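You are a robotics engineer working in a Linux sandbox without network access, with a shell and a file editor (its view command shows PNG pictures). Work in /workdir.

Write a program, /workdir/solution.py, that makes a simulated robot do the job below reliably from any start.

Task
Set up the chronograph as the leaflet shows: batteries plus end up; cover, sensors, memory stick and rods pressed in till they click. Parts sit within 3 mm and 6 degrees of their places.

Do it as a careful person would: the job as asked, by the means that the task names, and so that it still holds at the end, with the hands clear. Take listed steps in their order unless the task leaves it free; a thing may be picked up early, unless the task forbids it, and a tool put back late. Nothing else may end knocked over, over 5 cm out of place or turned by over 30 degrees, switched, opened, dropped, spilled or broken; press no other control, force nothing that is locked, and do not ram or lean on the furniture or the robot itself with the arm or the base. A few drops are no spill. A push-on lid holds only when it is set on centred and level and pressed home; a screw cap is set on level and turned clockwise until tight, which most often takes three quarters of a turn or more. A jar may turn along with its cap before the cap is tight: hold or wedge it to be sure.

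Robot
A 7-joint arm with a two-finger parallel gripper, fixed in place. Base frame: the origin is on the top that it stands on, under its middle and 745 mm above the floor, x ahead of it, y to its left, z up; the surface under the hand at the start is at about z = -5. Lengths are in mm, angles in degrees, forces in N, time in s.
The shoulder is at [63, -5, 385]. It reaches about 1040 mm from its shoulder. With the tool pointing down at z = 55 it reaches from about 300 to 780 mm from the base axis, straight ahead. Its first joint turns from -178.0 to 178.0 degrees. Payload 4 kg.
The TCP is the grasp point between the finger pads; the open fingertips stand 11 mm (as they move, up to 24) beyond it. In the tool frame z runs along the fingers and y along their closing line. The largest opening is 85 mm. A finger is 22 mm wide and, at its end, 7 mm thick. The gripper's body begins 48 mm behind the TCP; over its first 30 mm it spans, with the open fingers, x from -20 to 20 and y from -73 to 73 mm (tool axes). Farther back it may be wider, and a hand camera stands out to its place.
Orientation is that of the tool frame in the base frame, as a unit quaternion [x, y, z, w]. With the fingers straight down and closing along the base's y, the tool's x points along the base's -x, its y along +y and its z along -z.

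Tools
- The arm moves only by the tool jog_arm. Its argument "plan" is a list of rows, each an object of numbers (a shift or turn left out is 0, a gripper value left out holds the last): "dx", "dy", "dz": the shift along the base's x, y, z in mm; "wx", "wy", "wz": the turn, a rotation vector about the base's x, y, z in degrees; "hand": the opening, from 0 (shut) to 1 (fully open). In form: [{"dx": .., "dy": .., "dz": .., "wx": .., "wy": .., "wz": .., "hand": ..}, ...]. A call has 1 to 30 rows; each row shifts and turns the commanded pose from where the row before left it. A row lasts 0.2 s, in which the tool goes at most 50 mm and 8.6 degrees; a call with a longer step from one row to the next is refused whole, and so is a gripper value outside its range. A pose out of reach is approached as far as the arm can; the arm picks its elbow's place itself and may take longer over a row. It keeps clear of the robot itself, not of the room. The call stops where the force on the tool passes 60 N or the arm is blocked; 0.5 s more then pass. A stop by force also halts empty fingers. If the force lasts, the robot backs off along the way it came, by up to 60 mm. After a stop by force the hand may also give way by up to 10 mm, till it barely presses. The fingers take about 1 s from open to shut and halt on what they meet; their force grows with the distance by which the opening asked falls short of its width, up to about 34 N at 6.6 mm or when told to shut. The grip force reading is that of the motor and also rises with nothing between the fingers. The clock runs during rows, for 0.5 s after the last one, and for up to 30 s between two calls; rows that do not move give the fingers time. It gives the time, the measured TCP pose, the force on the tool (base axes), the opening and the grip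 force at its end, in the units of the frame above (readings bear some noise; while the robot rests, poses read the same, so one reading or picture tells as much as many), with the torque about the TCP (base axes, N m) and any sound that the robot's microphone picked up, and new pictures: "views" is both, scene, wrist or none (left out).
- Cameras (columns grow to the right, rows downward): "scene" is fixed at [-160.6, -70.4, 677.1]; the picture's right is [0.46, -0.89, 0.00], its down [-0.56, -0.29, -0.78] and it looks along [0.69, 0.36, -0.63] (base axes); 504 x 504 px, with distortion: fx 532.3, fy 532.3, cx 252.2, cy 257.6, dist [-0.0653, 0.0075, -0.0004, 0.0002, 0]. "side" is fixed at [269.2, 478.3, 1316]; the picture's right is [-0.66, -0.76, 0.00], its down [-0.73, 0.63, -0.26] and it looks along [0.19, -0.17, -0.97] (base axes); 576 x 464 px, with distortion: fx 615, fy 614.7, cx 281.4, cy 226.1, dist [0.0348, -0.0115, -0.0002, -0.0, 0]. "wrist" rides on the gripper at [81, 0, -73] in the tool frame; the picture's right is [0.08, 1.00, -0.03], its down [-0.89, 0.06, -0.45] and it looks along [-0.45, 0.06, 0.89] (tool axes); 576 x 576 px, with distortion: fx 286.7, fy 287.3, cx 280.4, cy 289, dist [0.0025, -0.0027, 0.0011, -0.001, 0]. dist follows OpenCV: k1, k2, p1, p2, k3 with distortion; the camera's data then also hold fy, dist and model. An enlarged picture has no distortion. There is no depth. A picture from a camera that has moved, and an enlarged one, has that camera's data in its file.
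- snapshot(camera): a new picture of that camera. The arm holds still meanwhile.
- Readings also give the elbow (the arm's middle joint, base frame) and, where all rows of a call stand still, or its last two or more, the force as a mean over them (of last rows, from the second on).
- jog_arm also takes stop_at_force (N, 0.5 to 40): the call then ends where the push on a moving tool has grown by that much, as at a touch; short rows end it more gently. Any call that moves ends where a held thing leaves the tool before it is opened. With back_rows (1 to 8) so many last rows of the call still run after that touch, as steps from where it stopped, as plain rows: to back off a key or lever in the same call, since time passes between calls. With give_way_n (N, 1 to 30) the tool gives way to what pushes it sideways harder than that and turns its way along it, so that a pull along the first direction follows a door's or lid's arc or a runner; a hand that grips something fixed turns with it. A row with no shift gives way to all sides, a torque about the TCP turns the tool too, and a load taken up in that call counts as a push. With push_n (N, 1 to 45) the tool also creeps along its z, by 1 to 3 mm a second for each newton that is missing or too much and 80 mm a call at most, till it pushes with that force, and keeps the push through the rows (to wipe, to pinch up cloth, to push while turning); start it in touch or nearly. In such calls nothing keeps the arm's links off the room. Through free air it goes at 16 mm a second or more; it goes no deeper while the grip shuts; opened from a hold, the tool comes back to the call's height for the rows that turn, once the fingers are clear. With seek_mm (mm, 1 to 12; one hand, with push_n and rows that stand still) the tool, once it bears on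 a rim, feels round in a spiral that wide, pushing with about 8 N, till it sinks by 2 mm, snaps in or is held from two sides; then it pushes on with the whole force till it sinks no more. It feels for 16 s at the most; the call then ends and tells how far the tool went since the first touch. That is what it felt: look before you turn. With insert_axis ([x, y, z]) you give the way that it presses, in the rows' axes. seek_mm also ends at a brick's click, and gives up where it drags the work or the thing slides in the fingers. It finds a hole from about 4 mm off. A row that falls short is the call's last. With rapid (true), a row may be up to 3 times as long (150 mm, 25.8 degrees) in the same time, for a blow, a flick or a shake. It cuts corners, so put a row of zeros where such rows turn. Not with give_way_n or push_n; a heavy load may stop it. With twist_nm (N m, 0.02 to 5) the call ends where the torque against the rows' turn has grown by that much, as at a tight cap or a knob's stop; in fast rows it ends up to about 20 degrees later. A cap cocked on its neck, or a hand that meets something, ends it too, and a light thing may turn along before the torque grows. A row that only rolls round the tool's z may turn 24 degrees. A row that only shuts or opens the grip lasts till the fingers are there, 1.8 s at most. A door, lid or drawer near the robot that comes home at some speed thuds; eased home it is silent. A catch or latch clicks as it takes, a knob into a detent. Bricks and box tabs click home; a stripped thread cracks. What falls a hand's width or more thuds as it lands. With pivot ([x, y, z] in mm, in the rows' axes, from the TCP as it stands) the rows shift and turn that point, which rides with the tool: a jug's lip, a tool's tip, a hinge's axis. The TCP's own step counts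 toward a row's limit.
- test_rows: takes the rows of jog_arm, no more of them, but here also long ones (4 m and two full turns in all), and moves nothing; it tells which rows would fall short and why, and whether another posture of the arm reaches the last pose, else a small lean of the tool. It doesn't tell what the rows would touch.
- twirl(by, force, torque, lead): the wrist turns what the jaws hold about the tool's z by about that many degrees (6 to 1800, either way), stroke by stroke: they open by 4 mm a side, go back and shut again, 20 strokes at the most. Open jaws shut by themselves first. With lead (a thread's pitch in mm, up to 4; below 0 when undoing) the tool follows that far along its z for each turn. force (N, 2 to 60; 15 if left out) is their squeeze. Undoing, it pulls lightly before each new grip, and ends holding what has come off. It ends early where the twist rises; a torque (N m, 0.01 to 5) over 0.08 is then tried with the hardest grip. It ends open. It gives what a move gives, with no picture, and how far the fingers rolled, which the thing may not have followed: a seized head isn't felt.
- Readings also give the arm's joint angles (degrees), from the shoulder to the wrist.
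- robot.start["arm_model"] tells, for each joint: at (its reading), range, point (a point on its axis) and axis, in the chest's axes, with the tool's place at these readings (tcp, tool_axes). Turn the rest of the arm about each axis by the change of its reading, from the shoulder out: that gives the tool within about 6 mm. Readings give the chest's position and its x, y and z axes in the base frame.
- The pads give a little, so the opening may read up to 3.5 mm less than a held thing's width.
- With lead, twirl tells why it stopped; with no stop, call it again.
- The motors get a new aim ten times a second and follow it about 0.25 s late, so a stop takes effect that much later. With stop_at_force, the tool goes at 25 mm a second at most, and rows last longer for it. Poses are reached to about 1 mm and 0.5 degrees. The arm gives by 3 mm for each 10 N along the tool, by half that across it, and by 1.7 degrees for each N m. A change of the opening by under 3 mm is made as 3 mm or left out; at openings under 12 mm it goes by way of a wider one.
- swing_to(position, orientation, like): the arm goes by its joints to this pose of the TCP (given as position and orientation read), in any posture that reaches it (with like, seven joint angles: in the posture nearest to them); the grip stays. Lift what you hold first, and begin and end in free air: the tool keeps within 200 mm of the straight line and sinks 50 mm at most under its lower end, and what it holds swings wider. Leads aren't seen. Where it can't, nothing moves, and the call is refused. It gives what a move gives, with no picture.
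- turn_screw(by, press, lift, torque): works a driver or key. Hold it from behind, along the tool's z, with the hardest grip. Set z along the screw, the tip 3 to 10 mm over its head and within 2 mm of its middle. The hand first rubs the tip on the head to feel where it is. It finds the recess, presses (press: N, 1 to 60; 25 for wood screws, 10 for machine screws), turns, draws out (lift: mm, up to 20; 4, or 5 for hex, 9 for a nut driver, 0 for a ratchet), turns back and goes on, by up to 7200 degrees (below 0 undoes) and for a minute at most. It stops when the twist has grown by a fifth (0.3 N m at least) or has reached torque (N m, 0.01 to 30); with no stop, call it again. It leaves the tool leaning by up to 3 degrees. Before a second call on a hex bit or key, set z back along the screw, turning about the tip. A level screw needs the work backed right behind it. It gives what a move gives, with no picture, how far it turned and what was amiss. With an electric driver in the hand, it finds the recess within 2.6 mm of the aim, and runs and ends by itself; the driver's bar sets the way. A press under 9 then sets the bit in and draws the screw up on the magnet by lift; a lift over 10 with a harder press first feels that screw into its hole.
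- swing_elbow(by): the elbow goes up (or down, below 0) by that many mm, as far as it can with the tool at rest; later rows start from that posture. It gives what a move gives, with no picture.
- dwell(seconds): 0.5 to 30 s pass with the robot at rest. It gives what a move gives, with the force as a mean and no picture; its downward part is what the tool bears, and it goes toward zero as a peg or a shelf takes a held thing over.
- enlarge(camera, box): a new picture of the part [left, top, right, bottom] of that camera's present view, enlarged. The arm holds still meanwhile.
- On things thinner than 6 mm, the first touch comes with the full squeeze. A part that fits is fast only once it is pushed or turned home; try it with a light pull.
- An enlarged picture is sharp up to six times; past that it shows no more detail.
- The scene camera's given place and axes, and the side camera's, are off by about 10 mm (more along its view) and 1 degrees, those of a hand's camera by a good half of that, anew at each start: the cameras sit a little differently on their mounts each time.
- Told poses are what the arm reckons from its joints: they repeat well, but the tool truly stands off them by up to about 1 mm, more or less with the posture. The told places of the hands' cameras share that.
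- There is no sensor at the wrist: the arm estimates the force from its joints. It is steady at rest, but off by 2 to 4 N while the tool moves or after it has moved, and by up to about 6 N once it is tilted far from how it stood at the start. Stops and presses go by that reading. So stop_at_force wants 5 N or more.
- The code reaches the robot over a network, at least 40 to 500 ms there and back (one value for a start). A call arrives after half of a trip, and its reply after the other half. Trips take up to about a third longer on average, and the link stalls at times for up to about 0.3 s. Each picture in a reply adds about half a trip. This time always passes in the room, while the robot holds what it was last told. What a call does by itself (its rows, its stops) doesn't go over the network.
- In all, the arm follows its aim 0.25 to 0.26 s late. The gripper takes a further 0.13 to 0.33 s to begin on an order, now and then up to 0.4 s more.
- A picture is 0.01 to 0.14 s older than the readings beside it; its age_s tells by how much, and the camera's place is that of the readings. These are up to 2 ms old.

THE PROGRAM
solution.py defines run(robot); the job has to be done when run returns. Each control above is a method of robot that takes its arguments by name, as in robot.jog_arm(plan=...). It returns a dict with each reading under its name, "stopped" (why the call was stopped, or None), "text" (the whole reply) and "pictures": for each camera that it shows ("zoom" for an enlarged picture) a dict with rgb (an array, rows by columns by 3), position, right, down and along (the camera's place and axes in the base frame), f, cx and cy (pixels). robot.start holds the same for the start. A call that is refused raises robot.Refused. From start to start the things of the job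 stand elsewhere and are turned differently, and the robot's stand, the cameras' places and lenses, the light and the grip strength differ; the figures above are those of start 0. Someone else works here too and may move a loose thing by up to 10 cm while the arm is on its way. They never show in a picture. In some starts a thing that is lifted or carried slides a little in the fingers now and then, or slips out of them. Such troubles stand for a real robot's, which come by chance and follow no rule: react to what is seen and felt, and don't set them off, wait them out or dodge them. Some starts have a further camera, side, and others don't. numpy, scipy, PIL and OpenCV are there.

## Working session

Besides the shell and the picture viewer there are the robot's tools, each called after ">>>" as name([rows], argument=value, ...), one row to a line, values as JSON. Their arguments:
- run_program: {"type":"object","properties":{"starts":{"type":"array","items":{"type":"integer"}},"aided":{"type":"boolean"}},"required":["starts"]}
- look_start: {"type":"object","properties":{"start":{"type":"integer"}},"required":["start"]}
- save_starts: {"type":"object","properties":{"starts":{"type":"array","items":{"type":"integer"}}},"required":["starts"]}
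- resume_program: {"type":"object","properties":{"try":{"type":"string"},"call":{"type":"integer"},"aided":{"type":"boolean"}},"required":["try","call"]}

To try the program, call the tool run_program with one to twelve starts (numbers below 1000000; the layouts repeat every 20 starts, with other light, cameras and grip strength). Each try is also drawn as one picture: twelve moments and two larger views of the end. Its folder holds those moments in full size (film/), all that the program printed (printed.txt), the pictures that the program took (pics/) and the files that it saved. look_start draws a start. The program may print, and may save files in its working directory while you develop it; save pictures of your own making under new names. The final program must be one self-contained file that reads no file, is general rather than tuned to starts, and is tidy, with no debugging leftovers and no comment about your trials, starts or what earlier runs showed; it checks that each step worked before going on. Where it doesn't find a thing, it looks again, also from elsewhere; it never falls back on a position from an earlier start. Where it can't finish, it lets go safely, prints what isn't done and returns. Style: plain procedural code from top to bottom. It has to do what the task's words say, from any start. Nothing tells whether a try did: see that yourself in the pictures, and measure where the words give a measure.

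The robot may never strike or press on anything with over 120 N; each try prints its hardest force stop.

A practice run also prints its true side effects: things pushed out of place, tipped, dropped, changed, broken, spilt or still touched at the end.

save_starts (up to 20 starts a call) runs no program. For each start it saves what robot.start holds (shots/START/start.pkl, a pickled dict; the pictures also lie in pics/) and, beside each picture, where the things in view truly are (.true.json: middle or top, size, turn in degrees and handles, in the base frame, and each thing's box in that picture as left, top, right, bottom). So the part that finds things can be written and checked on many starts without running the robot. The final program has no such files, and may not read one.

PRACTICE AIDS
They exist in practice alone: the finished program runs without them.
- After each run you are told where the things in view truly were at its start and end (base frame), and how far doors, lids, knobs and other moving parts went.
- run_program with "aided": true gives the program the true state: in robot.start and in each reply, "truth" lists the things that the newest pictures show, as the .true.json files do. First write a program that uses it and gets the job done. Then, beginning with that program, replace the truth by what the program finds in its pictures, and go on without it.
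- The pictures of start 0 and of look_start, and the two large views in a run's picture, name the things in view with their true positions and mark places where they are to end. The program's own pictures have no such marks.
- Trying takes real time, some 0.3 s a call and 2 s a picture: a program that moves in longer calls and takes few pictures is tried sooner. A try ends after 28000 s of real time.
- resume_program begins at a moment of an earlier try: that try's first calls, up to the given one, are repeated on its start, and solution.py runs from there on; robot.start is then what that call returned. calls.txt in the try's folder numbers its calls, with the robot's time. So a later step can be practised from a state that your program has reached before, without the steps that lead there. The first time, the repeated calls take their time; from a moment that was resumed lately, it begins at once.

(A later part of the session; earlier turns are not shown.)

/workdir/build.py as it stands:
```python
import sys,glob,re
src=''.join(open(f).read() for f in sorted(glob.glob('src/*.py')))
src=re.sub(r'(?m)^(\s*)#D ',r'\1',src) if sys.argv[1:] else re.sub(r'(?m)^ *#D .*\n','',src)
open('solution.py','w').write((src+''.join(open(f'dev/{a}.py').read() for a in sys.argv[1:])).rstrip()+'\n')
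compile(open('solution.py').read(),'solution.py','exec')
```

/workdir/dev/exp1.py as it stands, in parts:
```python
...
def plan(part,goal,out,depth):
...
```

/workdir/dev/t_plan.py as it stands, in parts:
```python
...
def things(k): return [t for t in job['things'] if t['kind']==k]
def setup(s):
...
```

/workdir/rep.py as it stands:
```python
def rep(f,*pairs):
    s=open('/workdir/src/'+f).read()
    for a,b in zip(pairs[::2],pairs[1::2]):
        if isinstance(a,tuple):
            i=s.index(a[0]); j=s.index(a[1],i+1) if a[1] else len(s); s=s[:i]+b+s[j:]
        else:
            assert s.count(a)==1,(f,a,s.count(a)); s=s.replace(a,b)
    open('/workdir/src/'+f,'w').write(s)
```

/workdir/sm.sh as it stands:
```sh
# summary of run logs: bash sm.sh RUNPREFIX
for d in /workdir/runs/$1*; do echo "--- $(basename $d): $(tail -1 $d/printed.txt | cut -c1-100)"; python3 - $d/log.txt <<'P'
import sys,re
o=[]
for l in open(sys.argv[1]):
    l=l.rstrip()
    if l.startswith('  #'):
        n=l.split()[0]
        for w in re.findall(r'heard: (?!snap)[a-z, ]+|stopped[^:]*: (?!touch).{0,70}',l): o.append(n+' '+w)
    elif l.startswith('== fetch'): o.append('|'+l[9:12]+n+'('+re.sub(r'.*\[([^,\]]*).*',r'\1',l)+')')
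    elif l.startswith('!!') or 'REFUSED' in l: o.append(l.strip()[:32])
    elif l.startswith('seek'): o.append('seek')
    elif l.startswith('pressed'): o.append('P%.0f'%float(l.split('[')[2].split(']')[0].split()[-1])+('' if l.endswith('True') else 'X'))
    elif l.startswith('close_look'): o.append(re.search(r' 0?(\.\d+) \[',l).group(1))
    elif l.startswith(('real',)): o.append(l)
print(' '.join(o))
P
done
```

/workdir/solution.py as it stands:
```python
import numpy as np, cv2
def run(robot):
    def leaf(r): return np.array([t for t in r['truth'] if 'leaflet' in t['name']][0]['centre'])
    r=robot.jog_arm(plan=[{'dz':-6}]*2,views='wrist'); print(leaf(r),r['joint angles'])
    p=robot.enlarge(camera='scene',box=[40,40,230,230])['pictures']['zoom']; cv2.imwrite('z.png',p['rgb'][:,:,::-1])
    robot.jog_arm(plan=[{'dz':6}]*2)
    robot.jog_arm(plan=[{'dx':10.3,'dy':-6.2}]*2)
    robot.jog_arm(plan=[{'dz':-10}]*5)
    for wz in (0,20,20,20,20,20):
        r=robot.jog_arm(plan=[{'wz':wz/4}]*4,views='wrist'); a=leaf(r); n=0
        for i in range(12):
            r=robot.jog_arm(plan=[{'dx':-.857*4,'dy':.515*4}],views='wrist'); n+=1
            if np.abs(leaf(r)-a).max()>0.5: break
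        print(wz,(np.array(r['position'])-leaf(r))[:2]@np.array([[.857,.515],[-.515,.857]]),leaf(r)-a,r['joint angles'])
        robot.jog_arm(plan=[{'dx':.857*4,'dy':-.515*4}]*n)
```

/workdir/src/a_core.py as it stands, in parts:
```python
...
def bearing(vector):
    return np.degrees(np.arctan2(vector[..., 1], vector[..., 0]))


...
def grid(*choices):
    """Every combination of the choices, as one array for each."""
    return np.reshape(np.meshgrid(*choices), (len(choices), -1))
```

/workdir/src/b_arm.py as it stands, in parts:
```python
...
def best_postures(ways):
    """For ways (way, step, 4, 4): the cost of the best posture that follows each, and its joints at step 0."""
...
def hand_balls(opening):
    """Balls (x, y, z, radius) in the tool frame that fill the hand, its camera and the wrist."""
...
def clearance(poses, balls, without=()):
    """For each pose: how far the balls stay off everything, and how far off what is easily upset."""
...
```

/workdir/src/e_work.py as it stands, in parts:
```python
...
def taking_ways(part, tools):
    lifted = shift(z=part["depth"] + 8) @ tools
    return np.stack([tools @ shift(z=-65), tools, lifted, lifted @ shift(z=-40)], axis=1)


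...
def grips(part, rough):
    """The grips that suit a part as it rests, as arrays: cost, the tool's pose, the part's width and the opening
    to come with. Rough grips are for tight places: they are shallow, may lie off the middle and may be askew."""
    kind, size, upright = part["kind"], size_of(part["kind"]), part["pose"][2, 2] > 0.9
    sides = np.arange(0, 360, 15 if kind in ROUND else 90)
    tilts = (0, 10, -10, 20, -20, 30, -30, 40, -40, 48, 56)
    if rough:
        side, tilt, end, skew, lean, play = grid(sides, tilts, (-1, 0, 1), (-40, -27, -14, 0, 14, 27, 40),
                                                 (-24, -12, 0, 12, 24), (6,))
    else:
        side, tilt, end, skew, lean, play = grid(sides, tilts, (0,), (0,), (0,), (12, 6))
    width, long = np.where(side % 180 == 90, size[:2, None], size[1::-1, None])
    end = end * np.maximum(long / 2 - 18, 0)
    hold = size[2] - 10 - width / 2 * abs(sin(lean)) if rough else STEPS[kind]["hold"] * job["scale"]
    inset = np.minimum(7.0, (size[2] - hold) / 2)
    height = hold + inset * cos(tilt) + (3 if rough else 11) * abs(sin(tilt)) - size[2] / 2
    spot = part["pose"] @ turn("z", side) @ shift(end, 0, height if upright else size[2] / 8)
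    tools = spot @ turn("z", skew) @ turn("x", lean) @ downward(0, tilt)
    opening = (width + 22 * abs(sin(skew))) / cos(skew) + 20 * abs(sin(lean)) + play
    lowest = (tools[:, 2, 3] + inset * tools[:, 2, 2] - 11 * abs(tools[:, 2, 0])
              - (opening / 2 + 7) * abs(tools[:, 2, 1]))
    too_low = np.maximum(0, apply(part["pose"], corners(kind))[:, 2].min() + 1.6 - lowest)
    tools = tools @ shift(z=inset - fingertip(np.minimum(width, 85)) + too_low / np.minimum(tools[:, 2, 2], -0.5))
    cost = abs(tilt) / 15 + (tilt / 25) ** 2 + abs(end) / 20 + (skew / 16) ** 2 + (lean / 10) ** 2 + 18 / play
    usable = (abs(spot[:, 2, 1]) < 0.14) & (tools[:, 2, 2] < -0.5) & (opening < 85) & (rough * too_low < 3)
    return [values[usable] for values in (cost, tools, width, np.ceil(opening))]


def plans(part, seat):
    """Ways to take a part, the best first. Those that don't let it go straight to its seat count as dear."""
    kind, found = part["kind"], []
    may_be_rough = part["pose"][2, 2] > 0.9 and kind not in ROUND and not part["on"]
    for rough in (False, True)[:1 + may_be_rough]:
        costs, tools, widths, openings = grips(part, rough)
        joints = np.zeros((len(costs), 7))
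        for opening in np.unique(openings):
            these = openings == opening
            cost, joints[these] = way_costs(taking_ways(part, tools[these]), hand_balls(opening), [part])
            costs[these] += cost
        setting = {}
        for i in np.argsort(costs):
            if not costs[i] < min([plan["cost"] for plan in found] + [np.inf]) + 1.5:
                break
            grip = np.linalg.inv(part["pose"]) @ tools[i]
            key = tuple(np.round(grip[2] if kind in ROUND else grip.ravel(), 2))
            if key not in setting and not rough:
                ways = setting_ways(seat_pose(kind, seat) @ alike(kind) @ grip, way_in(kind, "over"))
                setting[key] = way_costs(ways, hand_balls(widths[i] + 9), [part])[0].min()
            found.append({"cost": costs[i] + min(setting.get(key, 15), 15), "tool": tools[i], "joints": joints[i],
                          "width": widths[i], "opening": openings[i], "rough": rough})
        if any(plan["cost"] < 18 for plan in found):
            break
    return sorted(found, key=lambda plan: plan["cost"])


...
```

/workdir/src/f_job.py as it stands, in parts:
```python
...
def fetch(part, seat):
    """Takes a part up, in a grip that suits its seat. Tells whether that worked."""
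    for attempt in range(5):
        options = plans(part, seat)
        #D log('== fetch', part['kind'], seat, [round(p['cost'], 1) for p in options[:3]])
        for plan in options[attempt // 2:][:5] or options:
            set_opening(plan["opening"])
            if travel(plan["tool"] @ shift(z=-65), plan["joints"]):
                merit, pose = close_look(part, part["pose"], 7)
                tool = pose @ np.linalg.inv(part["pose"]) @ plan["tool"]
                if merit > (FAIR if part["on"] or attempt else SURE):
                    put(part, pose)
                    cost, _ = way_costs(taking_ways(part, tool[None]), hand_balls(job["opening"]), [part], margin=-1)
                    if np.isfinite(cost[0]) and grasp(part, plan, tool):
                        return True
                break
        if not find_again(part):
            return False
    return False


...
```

```bash
cd /workdir && python3 - <<'P'
from rep import rep
rep('e_work.py',('    tilts = (0, 10','    hold = '),'''    if rough:
        side, tilt, end, skew, lean, play = grid(sides, range(-40, 51, 10), (0, -1, 1), range(-42, 43, 14),
                                                 range(-24, 25, 12), (6,))
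    else:
        side, tilt, end, skew, lean, play = grid(sides, range(-40, 56, 5), (0,) if kind in ROUND else (0, -1, 1),
                                                 (0,), (0,), (12, 6))
    width, long = np.where(side % 180 == 90, size[:2, None], size[1::-1, None])
    end = end * np.maximum(rough * (long / 2 - 18), 7)
''','abs(end) / 20','np.sqrt(abs(end)) / 3')
P
(python3 dev/t_plan.py "range(20,30)" & python3 dev/t_plan.py "range(30,40)"; wait) | sed -E 's/spots.*q\[/q[/'
cat > /tmp/t.py <<'P'
__name__='x'
exec(open('/workdir/dev/t_plan.py').read())
for s,k in ((23,'green sensor'),(21,'stick'),(22,'cover'),(24,'cover'),(31,'cover')):
    setup(s); part=things(k)[0]; print(s,part['pose'][:3,3],round(bearing(part['pose'][:,0])),round(job['scale'],2))
    for rough in (False,True):
        c,T,w,o=grips(part,rough); W=taking_ways(part,T); k,q=best_postures(W); I=np.flatnonzero(np.isfinite(k))
        room=np.array([clearance(W[i],hand_balls(o[i]),[part])[1].min() for i in I])
        for j in np.argsort(-room)[:3]:
            i=I[j]; g=np.linalg.inv(part['pose'])@T[i]; print('  ',rough,round(room[j],1),round(c[i],1),round(k[i],1),g[:3,3].round(),'y',g[:3,1],'z',g[:3,2],q[i].round())
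P
python3 /tmp/t.py
```

```text
30 bat t35 c6.5 n10 pl13; sti t-30 c6.8 n20 pl13 7
20 sti t0 c6.2 n4 pl12 8
21 gre t25 c5.5 n12 pl13; sti t-15 c8.5 n2 pl6 8
31 cov t-30 c23.0 n263 pl13 ROUGH at[-9.  2. 28.] y[0.24 0.97 0.  ] q[ 64.  47.  15. 134.   1.  29.  22.]; sti t-20 c5.2 n30 pl12 9
22 cov t-29 c24.2 n256 pl17 ROUGH at[ 7.  5. 22.] y[ 0.24 -0.95  0.21] q[-46.  50. -15. 133.   5.  29. -45.] 10
32 scr t-5 c6.2 n19 pl7 9
33  9
23 gre t-20 c24.8 n6 pl17 ROUGH at[ -2. -13.  24.] y[-0.95 -0.24 -0.21] q[ -9.  80.   0.  25. -24.  79. -47.] 10
34 scr t-10 c5.7 n24 pl7 7
24 cov t-29 c31.8 n23 pl43 ROUGH at[-4.  7. 23.] y[ 0.65  0.73 -0.21] q[ 34.  48.   0. 126. -10.  38.  21.] 10
35 bat t-30 c5.6 n27 pl12; red t-30 c5.7 n20 pl13 8
25  9
36 red t35 c7.1 n9 pl13; sti t0 c5.1 n10 pl13 7
26 cov t-25 c5.9 n32 pl13 9
37  8
27  8
38 cov t-25 c5.2 n21 pl13 9
28  8
39  7
29 red t-35 c6.4 n14 pl12 7
23 [776.    52.    10.72] 13 0.95
   False -8.3 4.3 0.4 [ 0. -9. 26.] y [-1.  0.  0.] z [-0.    0.09 -1.  ] [  1.  80.   0.  19.  -5.  82. -77.]
   False -9.6 2.8 0.4 [ 0. -9. 26.] y [-1.  0.  0.] z [-0.    0.09 -1.  ] [  1.  80.   0.  19.  -5.  82. -77.]
   False -13.6 3.4 0.3 [ 0. -2. 26.] y [-1.  0.  0.] z [-0.    0.09 -1.  ] [  1.  79.   0.  20.  -5.  82. -78.]
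   True 9.4 13.0 1.1 [ -1. -12.  25.] y [-0.73 -0.65 -0.21] z [ 0.04  0.27 -0.96] [ -3.  83.  15.  14. -30.  87. -26.]
   True 4.3 8.1 0.2 [ -2. -13.  24.] y [-0.95 -0.24 -0.21] z [ 0.11  0.38 -0.92] [ -9.  80.   0.  25. -24.  79. -47.]
   True 3.4 8.4 0.1 [ 5. -3. 23.] y [-0.46 -0.86 -0.21] z [ 0.1   0.18 -0.98] [ -2.  74.   0.  35. -13.  69.  -9.]
21 [755.   132.    23.94] -177 0.98
   False 1.9 5.2 0.2 [-0. 11. 27.] y [ 1. -0.  0.] z [ 0.   -0.26 -0.97] [  2.  73.   0.  35. -16.  73. -84.]
   False 1.9 5.2 0.3 [-0. 11. 27.] y [-1.  0.  0.] z [-0.   -0.26 -0.97] [  2.  73.   0.  35. -16.  73.  96.]
   False 1.9 5.2 1.7 [ -0. -11.  27.] y [ 1. -0.  0.] z [ 0.    0.26 -0.97] [  24.   83.   45.   14.  -30.   90. -101.]
   True 18.4 6.1 0.9 [-8.  4. 35.] y [-0.24  0.95 -0.21] z [ 0.05 -0.2  -0.98] [  6.  80.  15.  15. -26.  88.  16.]
   True 18.3 10.8 0.1 [-7.  0. 37.] y [0.67 0.74 0.  ] z [ 0.  0. -1.] [ 11.  75.   0.  26.   0.  79. -50.]
   True 16.3 10.5 0.9 [-4.  7. 34.] y [ 0.   -0.91  0.41] z [-0.17 -0.4  -0.9 ] [   4.   65.   15.   59.  -47.   58. -151.]
22 [179.   -13.    11.83] -84 0.93
   False -2.7 12.4 0.7 [20.  0. 17.] y [0. 1. 0.] z [-0.82  0.   -0.57] [-88.  72. -30. 116.  15.  52. 144.]
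   False -3.2 10.9 0.7 [20.  0. 17.] y [0. 1. 0.] z [-0.82  0.   -0.57] [-88.  72. -30. 116.  15.  52. 144.]
   False -3.2 11.2 0.7 [19.  0. 18.] y [0. 1. 0.] z [-0.77  0.   -0.64] [-87.  68. -30. 121.  15.  45. 142.]
   True 36.8 20.4 0.6 [36. 11. 19.] y [-0.65  0.73 -0.21] z [-0.48 -0.61 -0.63] [-39.  65. -15. 106.  10.  62. 149.]
   True 35.5 19.0 0.8 [38.  9. 22.] y [-0.67  0.74  0.  ] z [-0.57 -0.51 -0.64] [-56.  68. -30. 108.  21.  62. 149.]
   True 34.5 18.3 0.5 [33.  9. 20.] y [-0.65  0.73 -0.21] z [-0.37 -0.55 -0.75] [-36.  57. -15. 117.  12.  50. 145.]
24 [156.   114.    10.92] -96 1.02
   False -19.6 12.4 1.0 [-20.   0.  16.] y [-0. -1.  0.] z [ 0.82 -0.   -0.57] [ 45.  80. -45.  99.  43.  86. 146.]
   False -20.3 11.5 1.0 [-13.  -0.  16.] y [-0. -1.  0.] z [ 0.82 -0.   -0.57] [ 45.  80. -45. 100.  44.  85. 145.]
   False -21.7 10.9 1.0 [-20.   0.  16.] y [-0. -1.  0.] z [ 0.82 -0.   -0.57] [ 45.  80. -45.  99.  43.  86. 146.]
   True 16.8 20.5 0.7 [-39.  10.  19.] y [-0.65 -0.73  0.21] z [ 0.48 -0.61 -0.63] [  60.   68.   30.  100.  -30.   76. -143.]
   True 13.5 18.7 0.7 [-8. 10. 19.] y [-0.65 -0.73  0.21] z [ 0.48 -0.61 -0.63] [  58.   68.   30.  104.  -28.   71. -140.]
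   True 13.1 19.1 0.9 [-42.   9.  23.] y [-0.67 -0.74  0.  ] z [ 0.57 -0.51 -0.64] [ 20.  76. -45.  97.  32.  77. 140.]
31 [188.    57.    11.01] -92 1.06
   False 0.4 12.4 0.9 [-20.   0.  16.] y [ 0. -1.  0.] z [ 0.82 -0.   -0.57] [  91.   71.   30.  110.  -12.   58. -146.]
   False 0.2 11.2 0.8 [-19.   0.  17.] y [ 0. -1.  0.] z [ 0.77 -0.   -0.64] [  91.   66.   30.  116.  -12.   52. -145.]
   False 0.1 11.5 0.9 [-13.   0.  16.] y [ 0. -1.  0.] z [ 0.82 -0.   -0.57] [  91.   70.   30.  112.  -12.   57. -146.]
   True 38.1 18.5 0.5 [-39.   9.  22.] y [-0.65 -0.73  0.21] z [ 0.37 -0.55 -0.75] [  44.   57.   15.  112.  -14.   55. -148.]
   True 38.1 18.5 0.1 [-39.   9.  22.] y [ 0.65  0.73 -0.21] z [ 0.37 -0.55 -0.75] [ 33.  56.   0. 112.  -1.  54.  18.]
   True 37.8 19.2 0.9 [-44.   9.  23.] y [-0.67 -0.74  0.  ] z [ 0.57 -0.51 -0.64] [  62.   67.   30.  103.  -21.   69. -152.]
```

```bash
cd /workdir && python3 - <<'P'
from rep import rep
rep('e_work.py','''    for rough in (False, True)[:1 + may_be_rough]:
        costs,''','''    for margin, rough in [(margin, rough) for margin in (0.8, -3) for rough in (False, True)[:1 + may_be_rough]]:
        if any(plan["cost"] < 18 or margin < 0 for plan in found):
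            break
        costs,''','hand_balls(opening), [part])\n            costs','hand_balls(opening), [part], margin)\n            costs',
'''        if any(plan["cost"] < 18 for plan in found):
            break
    return''','    return')
rep('f_job.py','[part], margin=-1)','[part], margin=-4)')
P
python3 build.py hooks
```

```text
(no output)
```

>>> run_program(starts=[24,23,21,25], aided=true)

```text
start 24: the program ran to its end; ended at 989 s after 506 calls; force stops 0; side effects: none; picture: runs/017_start24/film.png
truly, at the start (base frame, mm): chronograph base middle [276.0, 163.0, 16.0], turned -80.0 degrees; battery middle [410.0, -144.0, 21.0], turned 169.0 degrees; battery middle [181.0, -418.0, 21.0], turned -46.0 degrees; battery middle [120.0, -309.0, 21.0], turned -99.0 degrees; light screen middle [328.0, -117.0, 2.0], turned -177.0 degrees; light screen middle [397.0, -43.0, 2.0], turned 29.0 degrees; green sensor middle [470.0, -293.0, 10.0], turned -101.0 degrees; red sensor middle [308.0, -359.0, 10.0], turned 112.0 degrees; battery cover middle [156.0, 114.0, 11.0], turned -96.0 degrees; memory stick middle [232.0, -308.0, 31.0], turned 100.0 degrees; screen rod middle [223.0, -251.0, 74.0], turned -61.0 degrees; screen rod middle [278.0, -242.0, 74.0], turned -95.0 degrees; screen rod middle [333.0, -232.0, 74.0], turned 80.0 degrees; screen rod middle [389.0, -222.0, 74.0], turned 55.0 degrees; chronograph leaflet middle [567.0, -17.0, 126.0], turned -81.0 degrees; chronograph parts block middle [310.0, -265.0, 7.0], turned -80.0 degrees
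truly, at the end (base frame, mm): chronograph base middle [276.0, 163.0, 16.0], turned -80.0 degrees; battery middle [299.0, 167.0, 33.0], turned -46.0 degrees; battery middle [293.0, 197.0, 33.0], turned 132.0 degrees; battery middle [303.0, 136.0, 33.0], turned -89.0 degrees; light screen middle [296.0, 47.0, 147.0], turned -80.0 degrees; light screen middle [256.0, 279.0, 147.0], turned 100.0 degrees; green sensor middle [255.0, 279.0, 34.0], turned -80.0 degrees; red sensor middle [296.0, 47.0, 34.0], turned 100.0 degrees; battery cover middle [298.0, 167.0, 48.0], turned 100.0 degrees; memory stick middle [256.0, 102.0, 43.0], turned -80.0 degrees; screen rod middle [258.0, 40.0, 82.0], turned 59.0 degrees; screen rod middle [335.0, 54.0, 82.0], turned -50.0 degrees; screen rod middle [217.0, 272.0, 82.0], turned 155.0 degrees; screen rod middle [294.0, 286.0, 82.0], turned 145.0 degrees; chronograph leaflet middle [567.0, -17.0, 126.0], turned -81.0 degrees; reducer ring middle [375.0, 339.0, 4.0], turned 157.0 degrees
truly, parts that move: blind slat turns from -2 (shut) to 82 (open) degrees: 0 at the start, 0 to 0 on the way, 0 at the end
The chronograph is set up.

start 23: the program ran to its end; ended at 1014 s after 510 calls; force stops 0; side effects: none; picture: runs/017_start23/film.png
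truly, at the start (base frame, mm): chronograph base middle [381.0, 109.0, 16.0], turned -33.0 degrees; battery middle [513.0, -21.0, 21.0], turned 141.0 degrees; battery middle [720.0, -291.0, 21.0], turned -13.0 degrees; battery middle [585.0, -41.0, 21.0], turned -67.0 degrees; light screen middle [778.0, -250.0, 4.0], turned -111.0 degrees; light screen middle [445.0, -217.0, 4.0], turned -33.0 degrees; green sensor middle [776.0, 52.0, 11.0], turned 13.0 degrees; red sensor middle [596.0, -376.0, 11.0], turned -177.0 degrees; battery cover middle [422.0, -78.0, 12.0], turned -71.0 degrees; memory stick middle [658.0, -251.0, 30.0], turned 149.0 degrees; screen rod middle [615.0, -221.0, 70.0], turned -109.0 degrees; screen rod middle [645.0, -178.0, 70.0], turned 28.0 degrees; screen rod middle [675.0, -135.0, 70.0], turned -57.0 degrees; screen rod middle [705.0, -93.0, 70.0], turned 106.0 degrees; chronograph leaflet middle [581.0, 197.0, 125.0], turned -31.0 degrees; chronograph parts block middle [681.0, -172.0, 8.0], turned -35.0 degrees
truly, at the end (base frame, mm): chronograph base middle [381.0, 109.0, 16.0], turned -33.0 degrees; battery middle [416.0, 111.0, 32.0], turned 113.0 degrees; battery middle [369.0, 142.0, 32.0], turned 44.0 degrees; battery middle [392.0, 126.0, 32.0], turned -100.0 degrees; light screen middle [289.0, 168.0, 138.0], turned 147.0 degrees; light screen middle [473.0, 50.0, 138.0], turned -33.0 degrees; green sensor middle [289.0, 168.0, 33.0], turned 147.0 degrees; red sensor middle [473.0, 50.0, 33.0], turned 147.0 degrees; battery cover middle [392.0, 127.0, 46.0], turned -33.0 degrees; memory stick middle [410.0, 57.0, 42.0], turned 148.0 degrees; screen rod middle [492.0, 80.0, 78.0], turned -77.0 degrees; screen rod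 middle [453.0, 20.0, 78.0], turned 1.0 degrees; screen rod middle [309.0, 198.0, 78.0], turned -40.0 degrees; screen rod middle [270.0, 138.0, 78.0], turned 109.0 degrees; chronograph leaflet middle [581.0, 197.0, 125.0], turned -31.0 degrees; reducer ring middle [211.0, 225.0, 6.0], turned -141.0 degrees
truly, parts that move: blind slat turns from -2 (shut) to 82 (open) degrees: 0 at the start, 0 to 0 on the way, 0 at the end
The chronograph is set up.

start 21: the program ran to its end; ended at 1324 s after 561 calls; force stops 0; side effects: none; picture: runs/017_start21/film.png
truly, at the start (base frame, mm): chronograph base middle [285.0, 271.0, 10.0], turned -7.0 degrees; battery middle [596.0, -50.0, 15.0], turned 135.0 degrees; battery middle [533.0, 240.0, 15.0], turned -144.0 degrees; battery middle [519.0, 194.0, 15.0], turned -136.0 degrees; light screen middle [456.0, 355.0, -3.0], turned 95.0 degrees; light screen middle [598.0, 236.0, -3.0], turned -170.0 degrees; green sensor middle [847.0, 316.0, 5.0], turned -68.0 degrees; red sensor middle [677.0, 353.0, 5.0], turned -108.0 degrees; battery cover middle [392.0, 109.0, 5.0], turned 39.0 degrees; memory stick middle [755.0, 132.0, 25.0], turned -177.0 degrees; screen rod middle [700.0, 129.0, 66.0], turned 144.0 degrees; screen rod middle [697.0, 183.0, 66.0], turned 113.0 degrees; screen rod middle [694.0, 237.0, 66.0], turned -61.0 degrees; screen rod middle [690.0, 291.0, 66.0], turned 50.0 degrees; chronograph leaflet middle [417.0, 514.0, 116.0], turned -2.0 degrees; reducer ring middle [91.0, 302.0, -1.0], turned -76.0 degrees
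truly, at the end (base frame, mm): chronograph base middle [284.0, 273.0, 10.0], turned -7.0 degrees; battery middle [258.0, 298.0, 27.0], turned -172.0 degrees; battery middle [287.0, 294.0, 27.0], turned 164.0 degrees; battery middle [316.0, 291.0, 27.0], turned -173.0 degrees; light screen middle [397.0, 260.0, 136.0], turned 173.0 degrees; light screen middle [173.0, 286.0, 136.0], turned 174.0 degrees; green sensor middle [172.0, 286.0, 28.0], turned 173.0 degrees; red sensor middle [396.0, 260.0, 28.0], turned -7.0 degrees; battery cover middle [286.0, 294.0, 41.0], turned -7.0 degrees; memory stick middle [335.0, 237.0, 36.0], turned 174.0 degrees; screen rod middle [400.0, 297.0, 74.0], turned 161.0 degrees; screen rod middle [392.0, 223.0, 74.0], turned 88.0 degrees; screen rod middle [176.0, 323.0, 74.0], turned -58.0 degrees; screen rod middle [168.0, 249.0, 74.0], turned 11.0 degrees; chronograph leaflet middle [417.0, 514.0, 116.0], turned -2.0 degrees; reducer ring middle [91.0, 302.0, -1.0], turned -76.0 degrees
truly, parts that move: blind slat turns from -2 (shut) to 82 (open) degrees: 0 at the start, 0 to 0 on the way, 0 at the end
The chronograph is set up.

start 25: the program ran to its end; ended at 1492 s after 1098 calls; force stops 0; side effects: none; picture: runs/017_start25/film.png
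truly, at the start (base frame, mm): chronograph base middle [137.0, 294.0, 20.0], turned 11.0 degrees; battery middle [392.0, 457.0, 25.0], turned 150.0 degrees; battery middle [658.0, 327.0, 25.0], turned 60.0 degrees; battery middle [406.0, 510.0, 25.0], turned 79.0 degrees; light screen middle [360.0, 324.0, 5.0], turned -18.0 degrees; light screen middle [711.0, 195.0, 5.0], turned -53.0 degrees; green sensor middle [613.0, 503.0, 14.0], turned 67.0 degrees; red sensor middle [329.0, 445.0, 14.0], turned -153.0 degrees; battery cover middle [83.0, 389.0, 14.0], turned 15.0 degrees; memory stick middle [583.0, 257.0, 35.0], turned -170.0 degrees; screen rod middle [524.0, 247.0, 80.0], turned 82.0 degrees; screen rod middle [514.0, 305.0, 80.0], turned -142.0 degrees; screen rod middle [504.0, 363.0, 80.0], turned -73.0 degrees; screen rod middle [495.0, 421.0, 80.0], turned -44.0 degrees; blind slat middle [871.0, -10.0, 388.0], turned to 0.0 degrees (shut -2.0, open 82.0); chronograph parts block middle [539.0, 339.0, 10.0], turned 10.0 degrees
truly, at the end (base frame, mm): chronograph base middle [137.0, 294.0, 20.0], turned 11.0 degrees; battery middle [165.0, 323.0, 37.0], turned 100.0 degrees; battery middle [102.0, 312.0, 37.0], turned 116.0 degrees; battery middle [133.0, 318.0, 37.0], turned 46.0 degrees; light screen middle [258.0, 318.0, 157.0], turned 11.0 degrees; light screen middle [16.0, 270.0, 157.0], turned 11.0 degrees; green sensor middle [16.0, 270.0, 38.0], turned 11.0 degrees; red sensor middle [258.0, 318.0, 38.0], turned -169.0 degrees; battery cover middle [133.0, 317.0, 53.0], turned 11.0 degrees; memory stick middle [202.0, 274.0, 48.0], turned -168.0 degrees; screen rod middle [250.0, 358.0, 89.0], turned 111.0 degrees; screen rod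 middle [266.0, 278.0, 89.0], turned -157.0 degrees; screen rod middle [8.0, 310.0, 89.0], turned -12.0 degrees; screen rod middle [24.0, 230.0, 89.0], turned -42.0 degrees; chronograph leaflet middle [236.0, 594.0, 127.0], turned 12.0 degrees; reducer ring middle [-79.0, 336.0, 7.0], turned -84.0 degrees
truly, parts that move: blind slat turns from -2 (shut) to 82 (open) degrees: 0 at the start, 0 to 0 on the way, 0 at the end
The chronograph is set up.
```

```bash
cd /workdir && bash sm.sh 017; grep -h felt runs/017*/log.txt
```

```text
--- 017_start21: The chronograph is set up.
|bat#60(1.6) .45 P3 .49 |bat#88(1.9) .44 P0 .44 |bat#116(1.7) .44 P0 .45 |cov#144(2.0) .64 #163 stopped in row 6: it sank and bears again, or is held from two sides seek |gre#165(5.5) .47 !! grasp failed 0.0 29.411146600 !! find_again green sensor |gre#185(7.4) .54 P31 |red#221(2.6) .46 P26 |sti#256(6.9) .0 !! find_again stick !! find_again block !! no route [(array([748.17, 129 !! no route [(array([748.17, 129 !! no route [(array([748.17, 129 !! no route [(array([748.17, 129 !! no route [(array([748.17, 129 !! no route [(array([748.17, 129 !! no route [(array([748.17, 129 !! no route [(array([748.17, 129 !! no route [(array([748.17, 129 !! no route [(array([748.17, 129 !! no route [(array([748.17, 129 !! no route [(array([748.17, 129 !! no route [(array([748.17, 129 !! no route [(array([748.17, 129 !! no route [(array([748.17, 129 !! no route [(array([748.17, 129 !! no route [(array([748.17, 129 !! no route [(array([748.17, 129 !! no route [(array([748.17, 129 !! no route [(array([748.17, 129 !! no route [(array([748.17, 129 !! no route [(array([748.17, 129 !! no route [(array([748.17, 129 !! no route [(array([748.17, 129 !! no route [(array([748.17, 129 !! no route [(array([748.17, 129 !!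 no route [(array([748.17, 129 !! no route [(array([748.17, 129 !! no route [(array([748.17, 129 !! no route [(array([748.17, 129 !! no route [(array([748.17, 129 !! no route [(array([748.17, 129 !! no route [(array([748.17, 129 !! no route [(array([748.17, 129 !! no route [(array([748.17, 129 !! no route [(array([748.17, 129 !! no route [(array([748.17, 129 !! no route [(array([748.17, 129 !! no route [(array([748.17, 129 !! no route [(array([748.17, 129 !! no route [(array([ 114.94, -3 !! no route [(array([ 114.94, -3 !! no route [(array([ 114.94, -3 |sti#313(6.9) !! no route [(array([756.11, 129 !! no route [(array([756.11, 129 !! find_again stick !! find_again block |sti#319(6.9) .59 seek P20 |rod#357(2.1) .36 P39 |rod#395(1.7) .38 P35 |rod#429(1.7) .35 P31 |rod#463(1.7) .32 P33 |scr#500(1.8) .65 P-0 .53 |scr#529(1.7) .65 P1 .48 real 1121 cpu 189
--- 017_start23: The chronograph is set up.
|bat#60(1.7) .44 P0 .47 |bat#91(2.0) .48 P1 .49 |bat#119(1.9) .52 #128 stopped in row 6: the held thing left the tool !! dropped !! find_again battery |bat#130(1.9) .51 P3 .48 |cov#158(1.9) .72 #177 stopped in row 6: it sank and bears again, or is held from two sides seek P36 |gre#193(23.9) .54 !! put_aside 48 !! find_again green sensor |gre#212(1.8) .47 #233 stopped in row 6: it sank and bears again, or is held from two sides seek P28 |red#249(1.7) .46 |sti#274(3.1) .57 #296 stopped in row 6: it sank and bears again, or is held from two sides seek |rod#298(2.3) .43 P26 |rod#332(1.7) .42 P17 |rod#363(1.7) .41 #383 stopped in row 6: it sank and bears again, or is held from two sides seek P24 |rod#398(1.6) .39 P23 |scr#431(3.2) .67 !! grasp failed 0.0 38.006016993 !! find_again screen |scr#448(3.2) .67 P0 .61 |scr#478(1.8) .65 P1 .53 real 802 cpu 84
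--- 017_start24: The chronograph is set up.
|bat#85(2.0) .43 P0 .5 |bat#116(1.9) .5 P1 .52 |bat#145(1.8) .43 P1 .51 |cov#178(30.5) .66 !! put_aside 48 !! find_again cover |cov#201(2.0) .56 #221 stopped in row 6: it sank and bears again, or is held from two sides seek P32 |gre#236(1.7) .58 P29 |red#276(2.6) .29 !! find_again red sensor |red#283(2.6) .29 P23 |sti#317(4.9) .59 |rod#341(3.2) .4 P1 |rod#370(1.8) .41 P9 |rod#400(1.7) .41 |rod#421(1.7) .41 #442 stopped in row 6: it sank and bears again, or is held from two sides seek |scr#444(3.2) .65 P0 .59 |scr#474(1.7) .67 P-0 .56 real 761 cpu 86
--- 017_start25: The chronograph is set up.
REFUSED swing_to it found no way REFUSED swing_to it found no way REFUSED swing_to it found no way REFUSED swing_to it found no way !! no route [(array([139.13, 287 REFUSED swing_to it found no way REFUSED swing_to it found no way REFUSED swing_to it found no way REFUSED swing_to it found no way !! no route [(array([141.43, 268 !! no route [(array([ 429.29, -1 !! no route [(array([ 429.29, -1 !! no route [(array([ 429.29, -1 |bat#112(1.7) .36 P-0 .52 |bat#144(1.8) .37 P1 .49 |bat#172(1.7) .37 P-1 .5 |cov#201(3.3) .56 #220 stopped in row 6: it sank and bears again, or is held from two sides seek |gre#222(3.5) .34 P32 |red#260(1.7) .59 P33 |sti#295(2.8) .53 #318 stopped in row 6: it sank and bears again, or is held from two sides seek |rod#320(2.9) .37 REFUSED swing_to it found no way REFUSED swing_to it found no way REFUSED swing_to it found no way REFUSED swing_to it found no way !! no route [(array([501.03, 427 REFUSED swing_to it found no way REFUSED swing_to it found no way REFUSED swing_to it found no way REFUSED swing_to it found no way !! no route [(array([ 26.72, 258 REFUSED swing_to it found no way REFUSED swing_to it found no way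 P33 |rod#361(2.2) .34 REFUSED swing_to it found no way REFUSED swing_to it found no way REFUSED swing_to it found no way REFUSED swing_to it found no way !! no route [(array([504.86, 362 REFUSED swing_to it found no way REFUSED swing_to it found no way REFUSED swing_to it found no way REFUSED swing_to it found no way !! no route [(array([  9.15, 310 REFUSED swing_to it found no way REFUSED swing_to it found no way REFUSED swing_to it found no way REFUSED swing_to it found no way !! no route [(array([  8.59, 310 REFUSED swing_to it found no way REFUSED swing_to it found no way REFUSED swing_to it found no way REFUSED swing_to it found no way !! no route [(array([  8.64, 311 REFUSED swing_to it found no way REFUSED swing_to it found no way REFUSED swing_to it found no way REFUSED swing_to it found no way !! no route [(array([  8.99, 310 REFUSED swing_to it found no way REFUSED swing_to it found no way REFUSED swing_to it found no way REFUSED swing_to it found no way !! no route [(array([  8.42, 310 REFUSED swing_to it found no way REFUSED swing_to it found no way REFUSED swing_to it found no way REFUSED swing_to it found no way !! no route [(array([  8.82, 310 REFUSED swing_to it found no way REFUSED swing_to it found no way REFUSED swing_to it found no way REFUSED swing_to it found no way !! no route [(array([  8.7 , 309 REFUSED swing_to it found no way REFUSED swing_to it found no way REFUSED swing_to it found no way REFUSED swing_to it found no way !! no route [(array([  9.19, 309 REFUSED swing_to it found no way REFUSED swing_to it found no way REFUSED swing_to it found no way REFUSED swing_to it found no way !! no route [(array([  9.58, 311 REFUSED swing_to it found no way REFUSED swing_to it found no way REFUSED swing_to it found no way REFUSED swing_to it found no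 way !! no route [(array([  9.3 , 310 REFUSED swing_to it found no way REFUSED swing_to it found no way REFUSED swing_to it found no way REFUSED swing_to it found no way !! no route [(array([  9.36, 309 !! put_aside 48 !! find_again rod |rod#416(2.2) .32 !! find_again rod |rod#422(2.2) .33 REFUSED swing_to it found no way REFUSED swing_to it found no way REFUSED swing_to it found no way REFUSED swing_to it found no way !! no route [(array([295.07, 440 REFUSED swing_to it found no way REFUSED swing_to it found no way REFUSED swing_to it found no way REFUSED swing_to it found no way !! no route [(array([ 10.26, 310 REFUSED swing_to it found no way REFUSED swing_to it found no way REFUSED swing_to it found no way REFUSED swing_to it found no way !! no route [(array([  9.79, 310 REFUSED swing_to it found no way REFUSED swing_to it found no way REFUSED swing_to it found no way REFUSED swing_to it found no way !! no route [(array([  9.1 , 310 REFUSED swing_to it found no way REFUSED swing_to it found no way REFUSED swing_to it found no way REFUSED swing_to it found no way !! no route [(array([  9.91, 310 REFUSED swing_to it found no way REFUSED swing_to it found no way REFUSED swing_to it found no way REFUSED swing_to it found no way !! no route [(array([  9.76, 310 REFUSED swing_to it found no way REFUSED swing_to it found no way REFUSED swing_to it found no way REFUSED swing_to it found no way !! no route [(array([  9.08, 308 REFUSED swing_to it found no way REFUSED swing_to it found no way REFUSED swing_to it found no way REFUSED swing_to it found no way !! no route [(array([  9.5 , 309 REFUSED swing_to it found no way REFUSED swing_to it found no way REFUSED swing_to it found no way REFUSED swing_to it found no way !! no route [(array([  9.29, 310 REFUSED swing_to it found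 no way REFUSED swing_to it found no way REFUSED swing_to it found no way REFUSED swing_to it found no way !! no route [(array([ 10.06, 308 REFUSED swing_to it found no way REFUSED swing_to it found no way REFUSED swing_to it found no way REFUSED swing_to it found no way !! no route [(array([  9.54, 310 REFUSED swing_to it found no way REFUSED swing_to it found no way REFUSED swing_to it found no way REFUSED swing_to it found no way !! no route [(array([  9.28, 309 !! put_aside 48 !! find_again rod |rod#478(2.2) .28 !! find_again rod |rod#484(2.2) .29 REFUSED swing_to it found no way REFUSED swing_to it found no way REFUSED swing_to it found no way REFUSED swing_to it found no way !! no route [(array([318.15, 447 REFUSED swing_to it found no way REFUSED swing_to it found no way REFUSED swing_to it found no way REFUSED swing_to it found no way !! no route [(array([  9.29, 310 REFUSED swing_to it found no way REFUSED swing_to it found no way REFUSED swing_to it found no way REFUSED swing_to it found no way !! no route [(array([  9.59, 310 REFUSED swing_to it found no way REFUSED swing_to it found no way REFUSED swing_to it found no way REFUSED swing_to it found no way !! no route [(array([  9.17, 310 REFUSED swing_to it found no way REFUSED swing_to it found no way REFUSED swing_to it found no way REFUSED swing_to it found no way !! no route [(array([  9.48, 309 REFUSED swing_to it found no way REFUSED swing_to it found no way REFUSED swing_to it found no way REFUSED swing_to it found no way !! no route [(array([  9.35, 310 REFUSED swing_to it found no way REFUSED swing_to it found no way REFUSED swing_to it found no way REFUSED swing_to it found no way !! no route [(array([  8.94, 310 REFUSED swing_to it found no way REFUSED swing_to it found no way REFUSED swing_to it found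 no way REFUSED swing_to it found no way !! no route [(array([  9.96, 309 REFUSED swing_to it found no way REFUSED swing_to it found no way REFUSED swing_to it found no way REFUSED swing_to it found no way !! no route [(array([  8.74, 310 REFUSED swing_to it found no way REFUSED swing_to it found no way REFUSED swing_to it found no way REFUSED swing_to it found no way !! no route [(array([  9.56, 310 REFUSED swing_to it found no way REFUSED swing_to it found no way REFUSED swing_to it found no way REFUSED swing_to it found no way !! no route [(array([  8.96, 311 REFUSED swing_to it found no way REFUSED swing_to it found no way REFUSED swing_to it found no way REFUSED swing_to it found no way !! no route [(array([  9.29, 310 !! put_aside 48 !! find_again rod |rod#538(2.2) .32 !! find_again rod |rod#544(2.2) .32 REFUSED swing_to it found no way REFUSED swing_to it found no way REFUSED swing_to it found no way REFUSED swing_to it found no way !! no route [(array([295.38, 439 REFUSED swing_to it found no way REFUSED swing_to it found no way REFUSED swing_to it found no way REFUSED swing_to it found no way !! no route [(array([  8.79, 310 REFUSED swing_to it found no way REFUSED swing_to it found no way REFUSED swing_to it found no way REFUSED swing_to it found no way !! no route [(array([  8.88, 310 REFUSED swing_to it found no way REFUSED swing_to it found no way REFUSED swing_to it found no way REFUSED swing_to it found no way !! no route [(array([  8.79, 310 REFUSED swing_to it found no way REFUSED swing_to it found no way REFUSED swing_to it found no way REFUSED swing_to it found no way !! no route [(array([  9.1 , 310 REFUSED swing_to it found no way REFUSED swing_to it found no way REFUSED swing_to it found no way REFUSED swing_to it found no way !! no route [(array([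  8.42, 309 REFUSED swing_to it found no way REFUSED swing_to it found no way REFUSED swing_to it found no way REFUSED swing_to it found no way !! no route [(array([  9.29, 309 REFUSED swing_to it found no way REFUSED swing_to it found no way REFUSED swing_to it found no way REFUSED swing_to it found no way !! no route [(array([  9.55, 309 REFUSED swing_to it found no way REFUSED swing_to it found no way REFUSED swing_to it found no way REFUSED swing_to it found no way !! no route [(array([  9.19, 309 REFUSED swing_to it found no way REFUSED swing_to it found no way REFUSED swing_to it found no way REFUSED swing_to it found no way !! no route [(array([  8.54, 310 REFUSED swing_to it found no way REFUSED swing_to it found no way REFUSED swing_to it found no way REFUSED swing_to it found no way !! no route [(array([  8.78, 309 REFUSED swing_to it found no way REFUSED swing_to it found no way REFUSED swing_to it found no way REFUSED swing_to it found no way !! no route [(array([  8.27, 310 !! put_aside 48 !! find_again rod |rod#598(2.2) .26 !! find_again rod |rod#604(2.2) .27 REFUSED swing_to it found no way REFUSED swing_to it found no way REFUSED swing_to it found no way REFUSED swing_to it found no way !! no route [(array([259.61, 444 REFUSED swing_to it found no way REFUSED swing_to it found no way REFUSED swing_to it found no way REFUSED swing_to it found no way !! no route [(array([  9.09, 310 REFUSED swing_to it found no way REFUSED swing_to it found no way REFUSED swing_to it found no way REFUSED swing_to it found no way !! no route [(array([  9.52, 311 REFUSED swing_to it found no way REFUSED swing_to it found no way REFUSED swing_to it found no way REFUSED swing_to it found no way !! no route [(array([ 10.42, 310 REFUSED swing_to it found no way REFUSED swing_to it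 found no way REFUSED swing_to it found no way REFUSED swing_to it found no way !! no route [(array([  9.01, 310 REFUSED swing_to it found no way REFUSED swing_to it found no way REFUSED swing_to it found no way REFUSED swing_to it found no way !! no route [(array([ 10.15, 310 REFUSED swing_to it found no way REFUSED swing_to it found no way REFUSED swing_to it found no way REFUSED swing_to it found no way !! no route [(array([  8.85, 311 REFUSED swing_to it found no way REFUSED swing_to it found no way REFUSED swing_to it found no way REFUSED swing_to it found no way !! no route [(array([  9.2 , 311 REFUSED swing_to it found no way REFUSED swing_to it found no way REFUSED swing_to it found no way REFUSED swing_to it found no way !! no route [(array([ 10.16, 310 REFUSED swing_to it found no way REFUSED swing_to it found no way REFUSED swing_to it found no way REFUSED swing_to it found no way !! no route [(array([  8.64, 311 REFUSED swing_to it found no way REFUSED swing_to it found no way REFUSED swing_to it found no way REFUSED swing_to it found no way !! no route [(array([  9.49, 311 REFUSED swing_to it found no way REFUSED swing_to it found no way REFUSED swing_to it found no way REFUSED swing_to it found no way !! no route [(array([  9.83, 311 !! put_aside 48 !! find_again rod |rod#658(2.2) .31 !! find_again rod |rod#664(2.2) .32 REFUSED swing_to it found no way REFUSED swing_to it found no way REFUSED swing_to it found no way REFUSED swing_to it found no way !! no route [(array([235.69, 435 REFUSED swing_to it found no way REFUSED swing_to it found no way REFUSED swing_to it found no way REFUSED swing_to it found no way !! no route [(array([  7.81, 309 P27 |rod#702(1.7) .39 P29 |rod#736(1.7) .37 P35 |scr#771(2.5) .61 P-0 .59 |scr#800(1.7) .63 P0 .51 real 1169 cpu 112
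felt 1.7337291831132688 1.69172913381583
felt 0.5805869905810255 0.5675515871735595
felt -0.350767897743296 -0.3422707399889404
felt 0.0015271368541789343 0.00289375195966457
```

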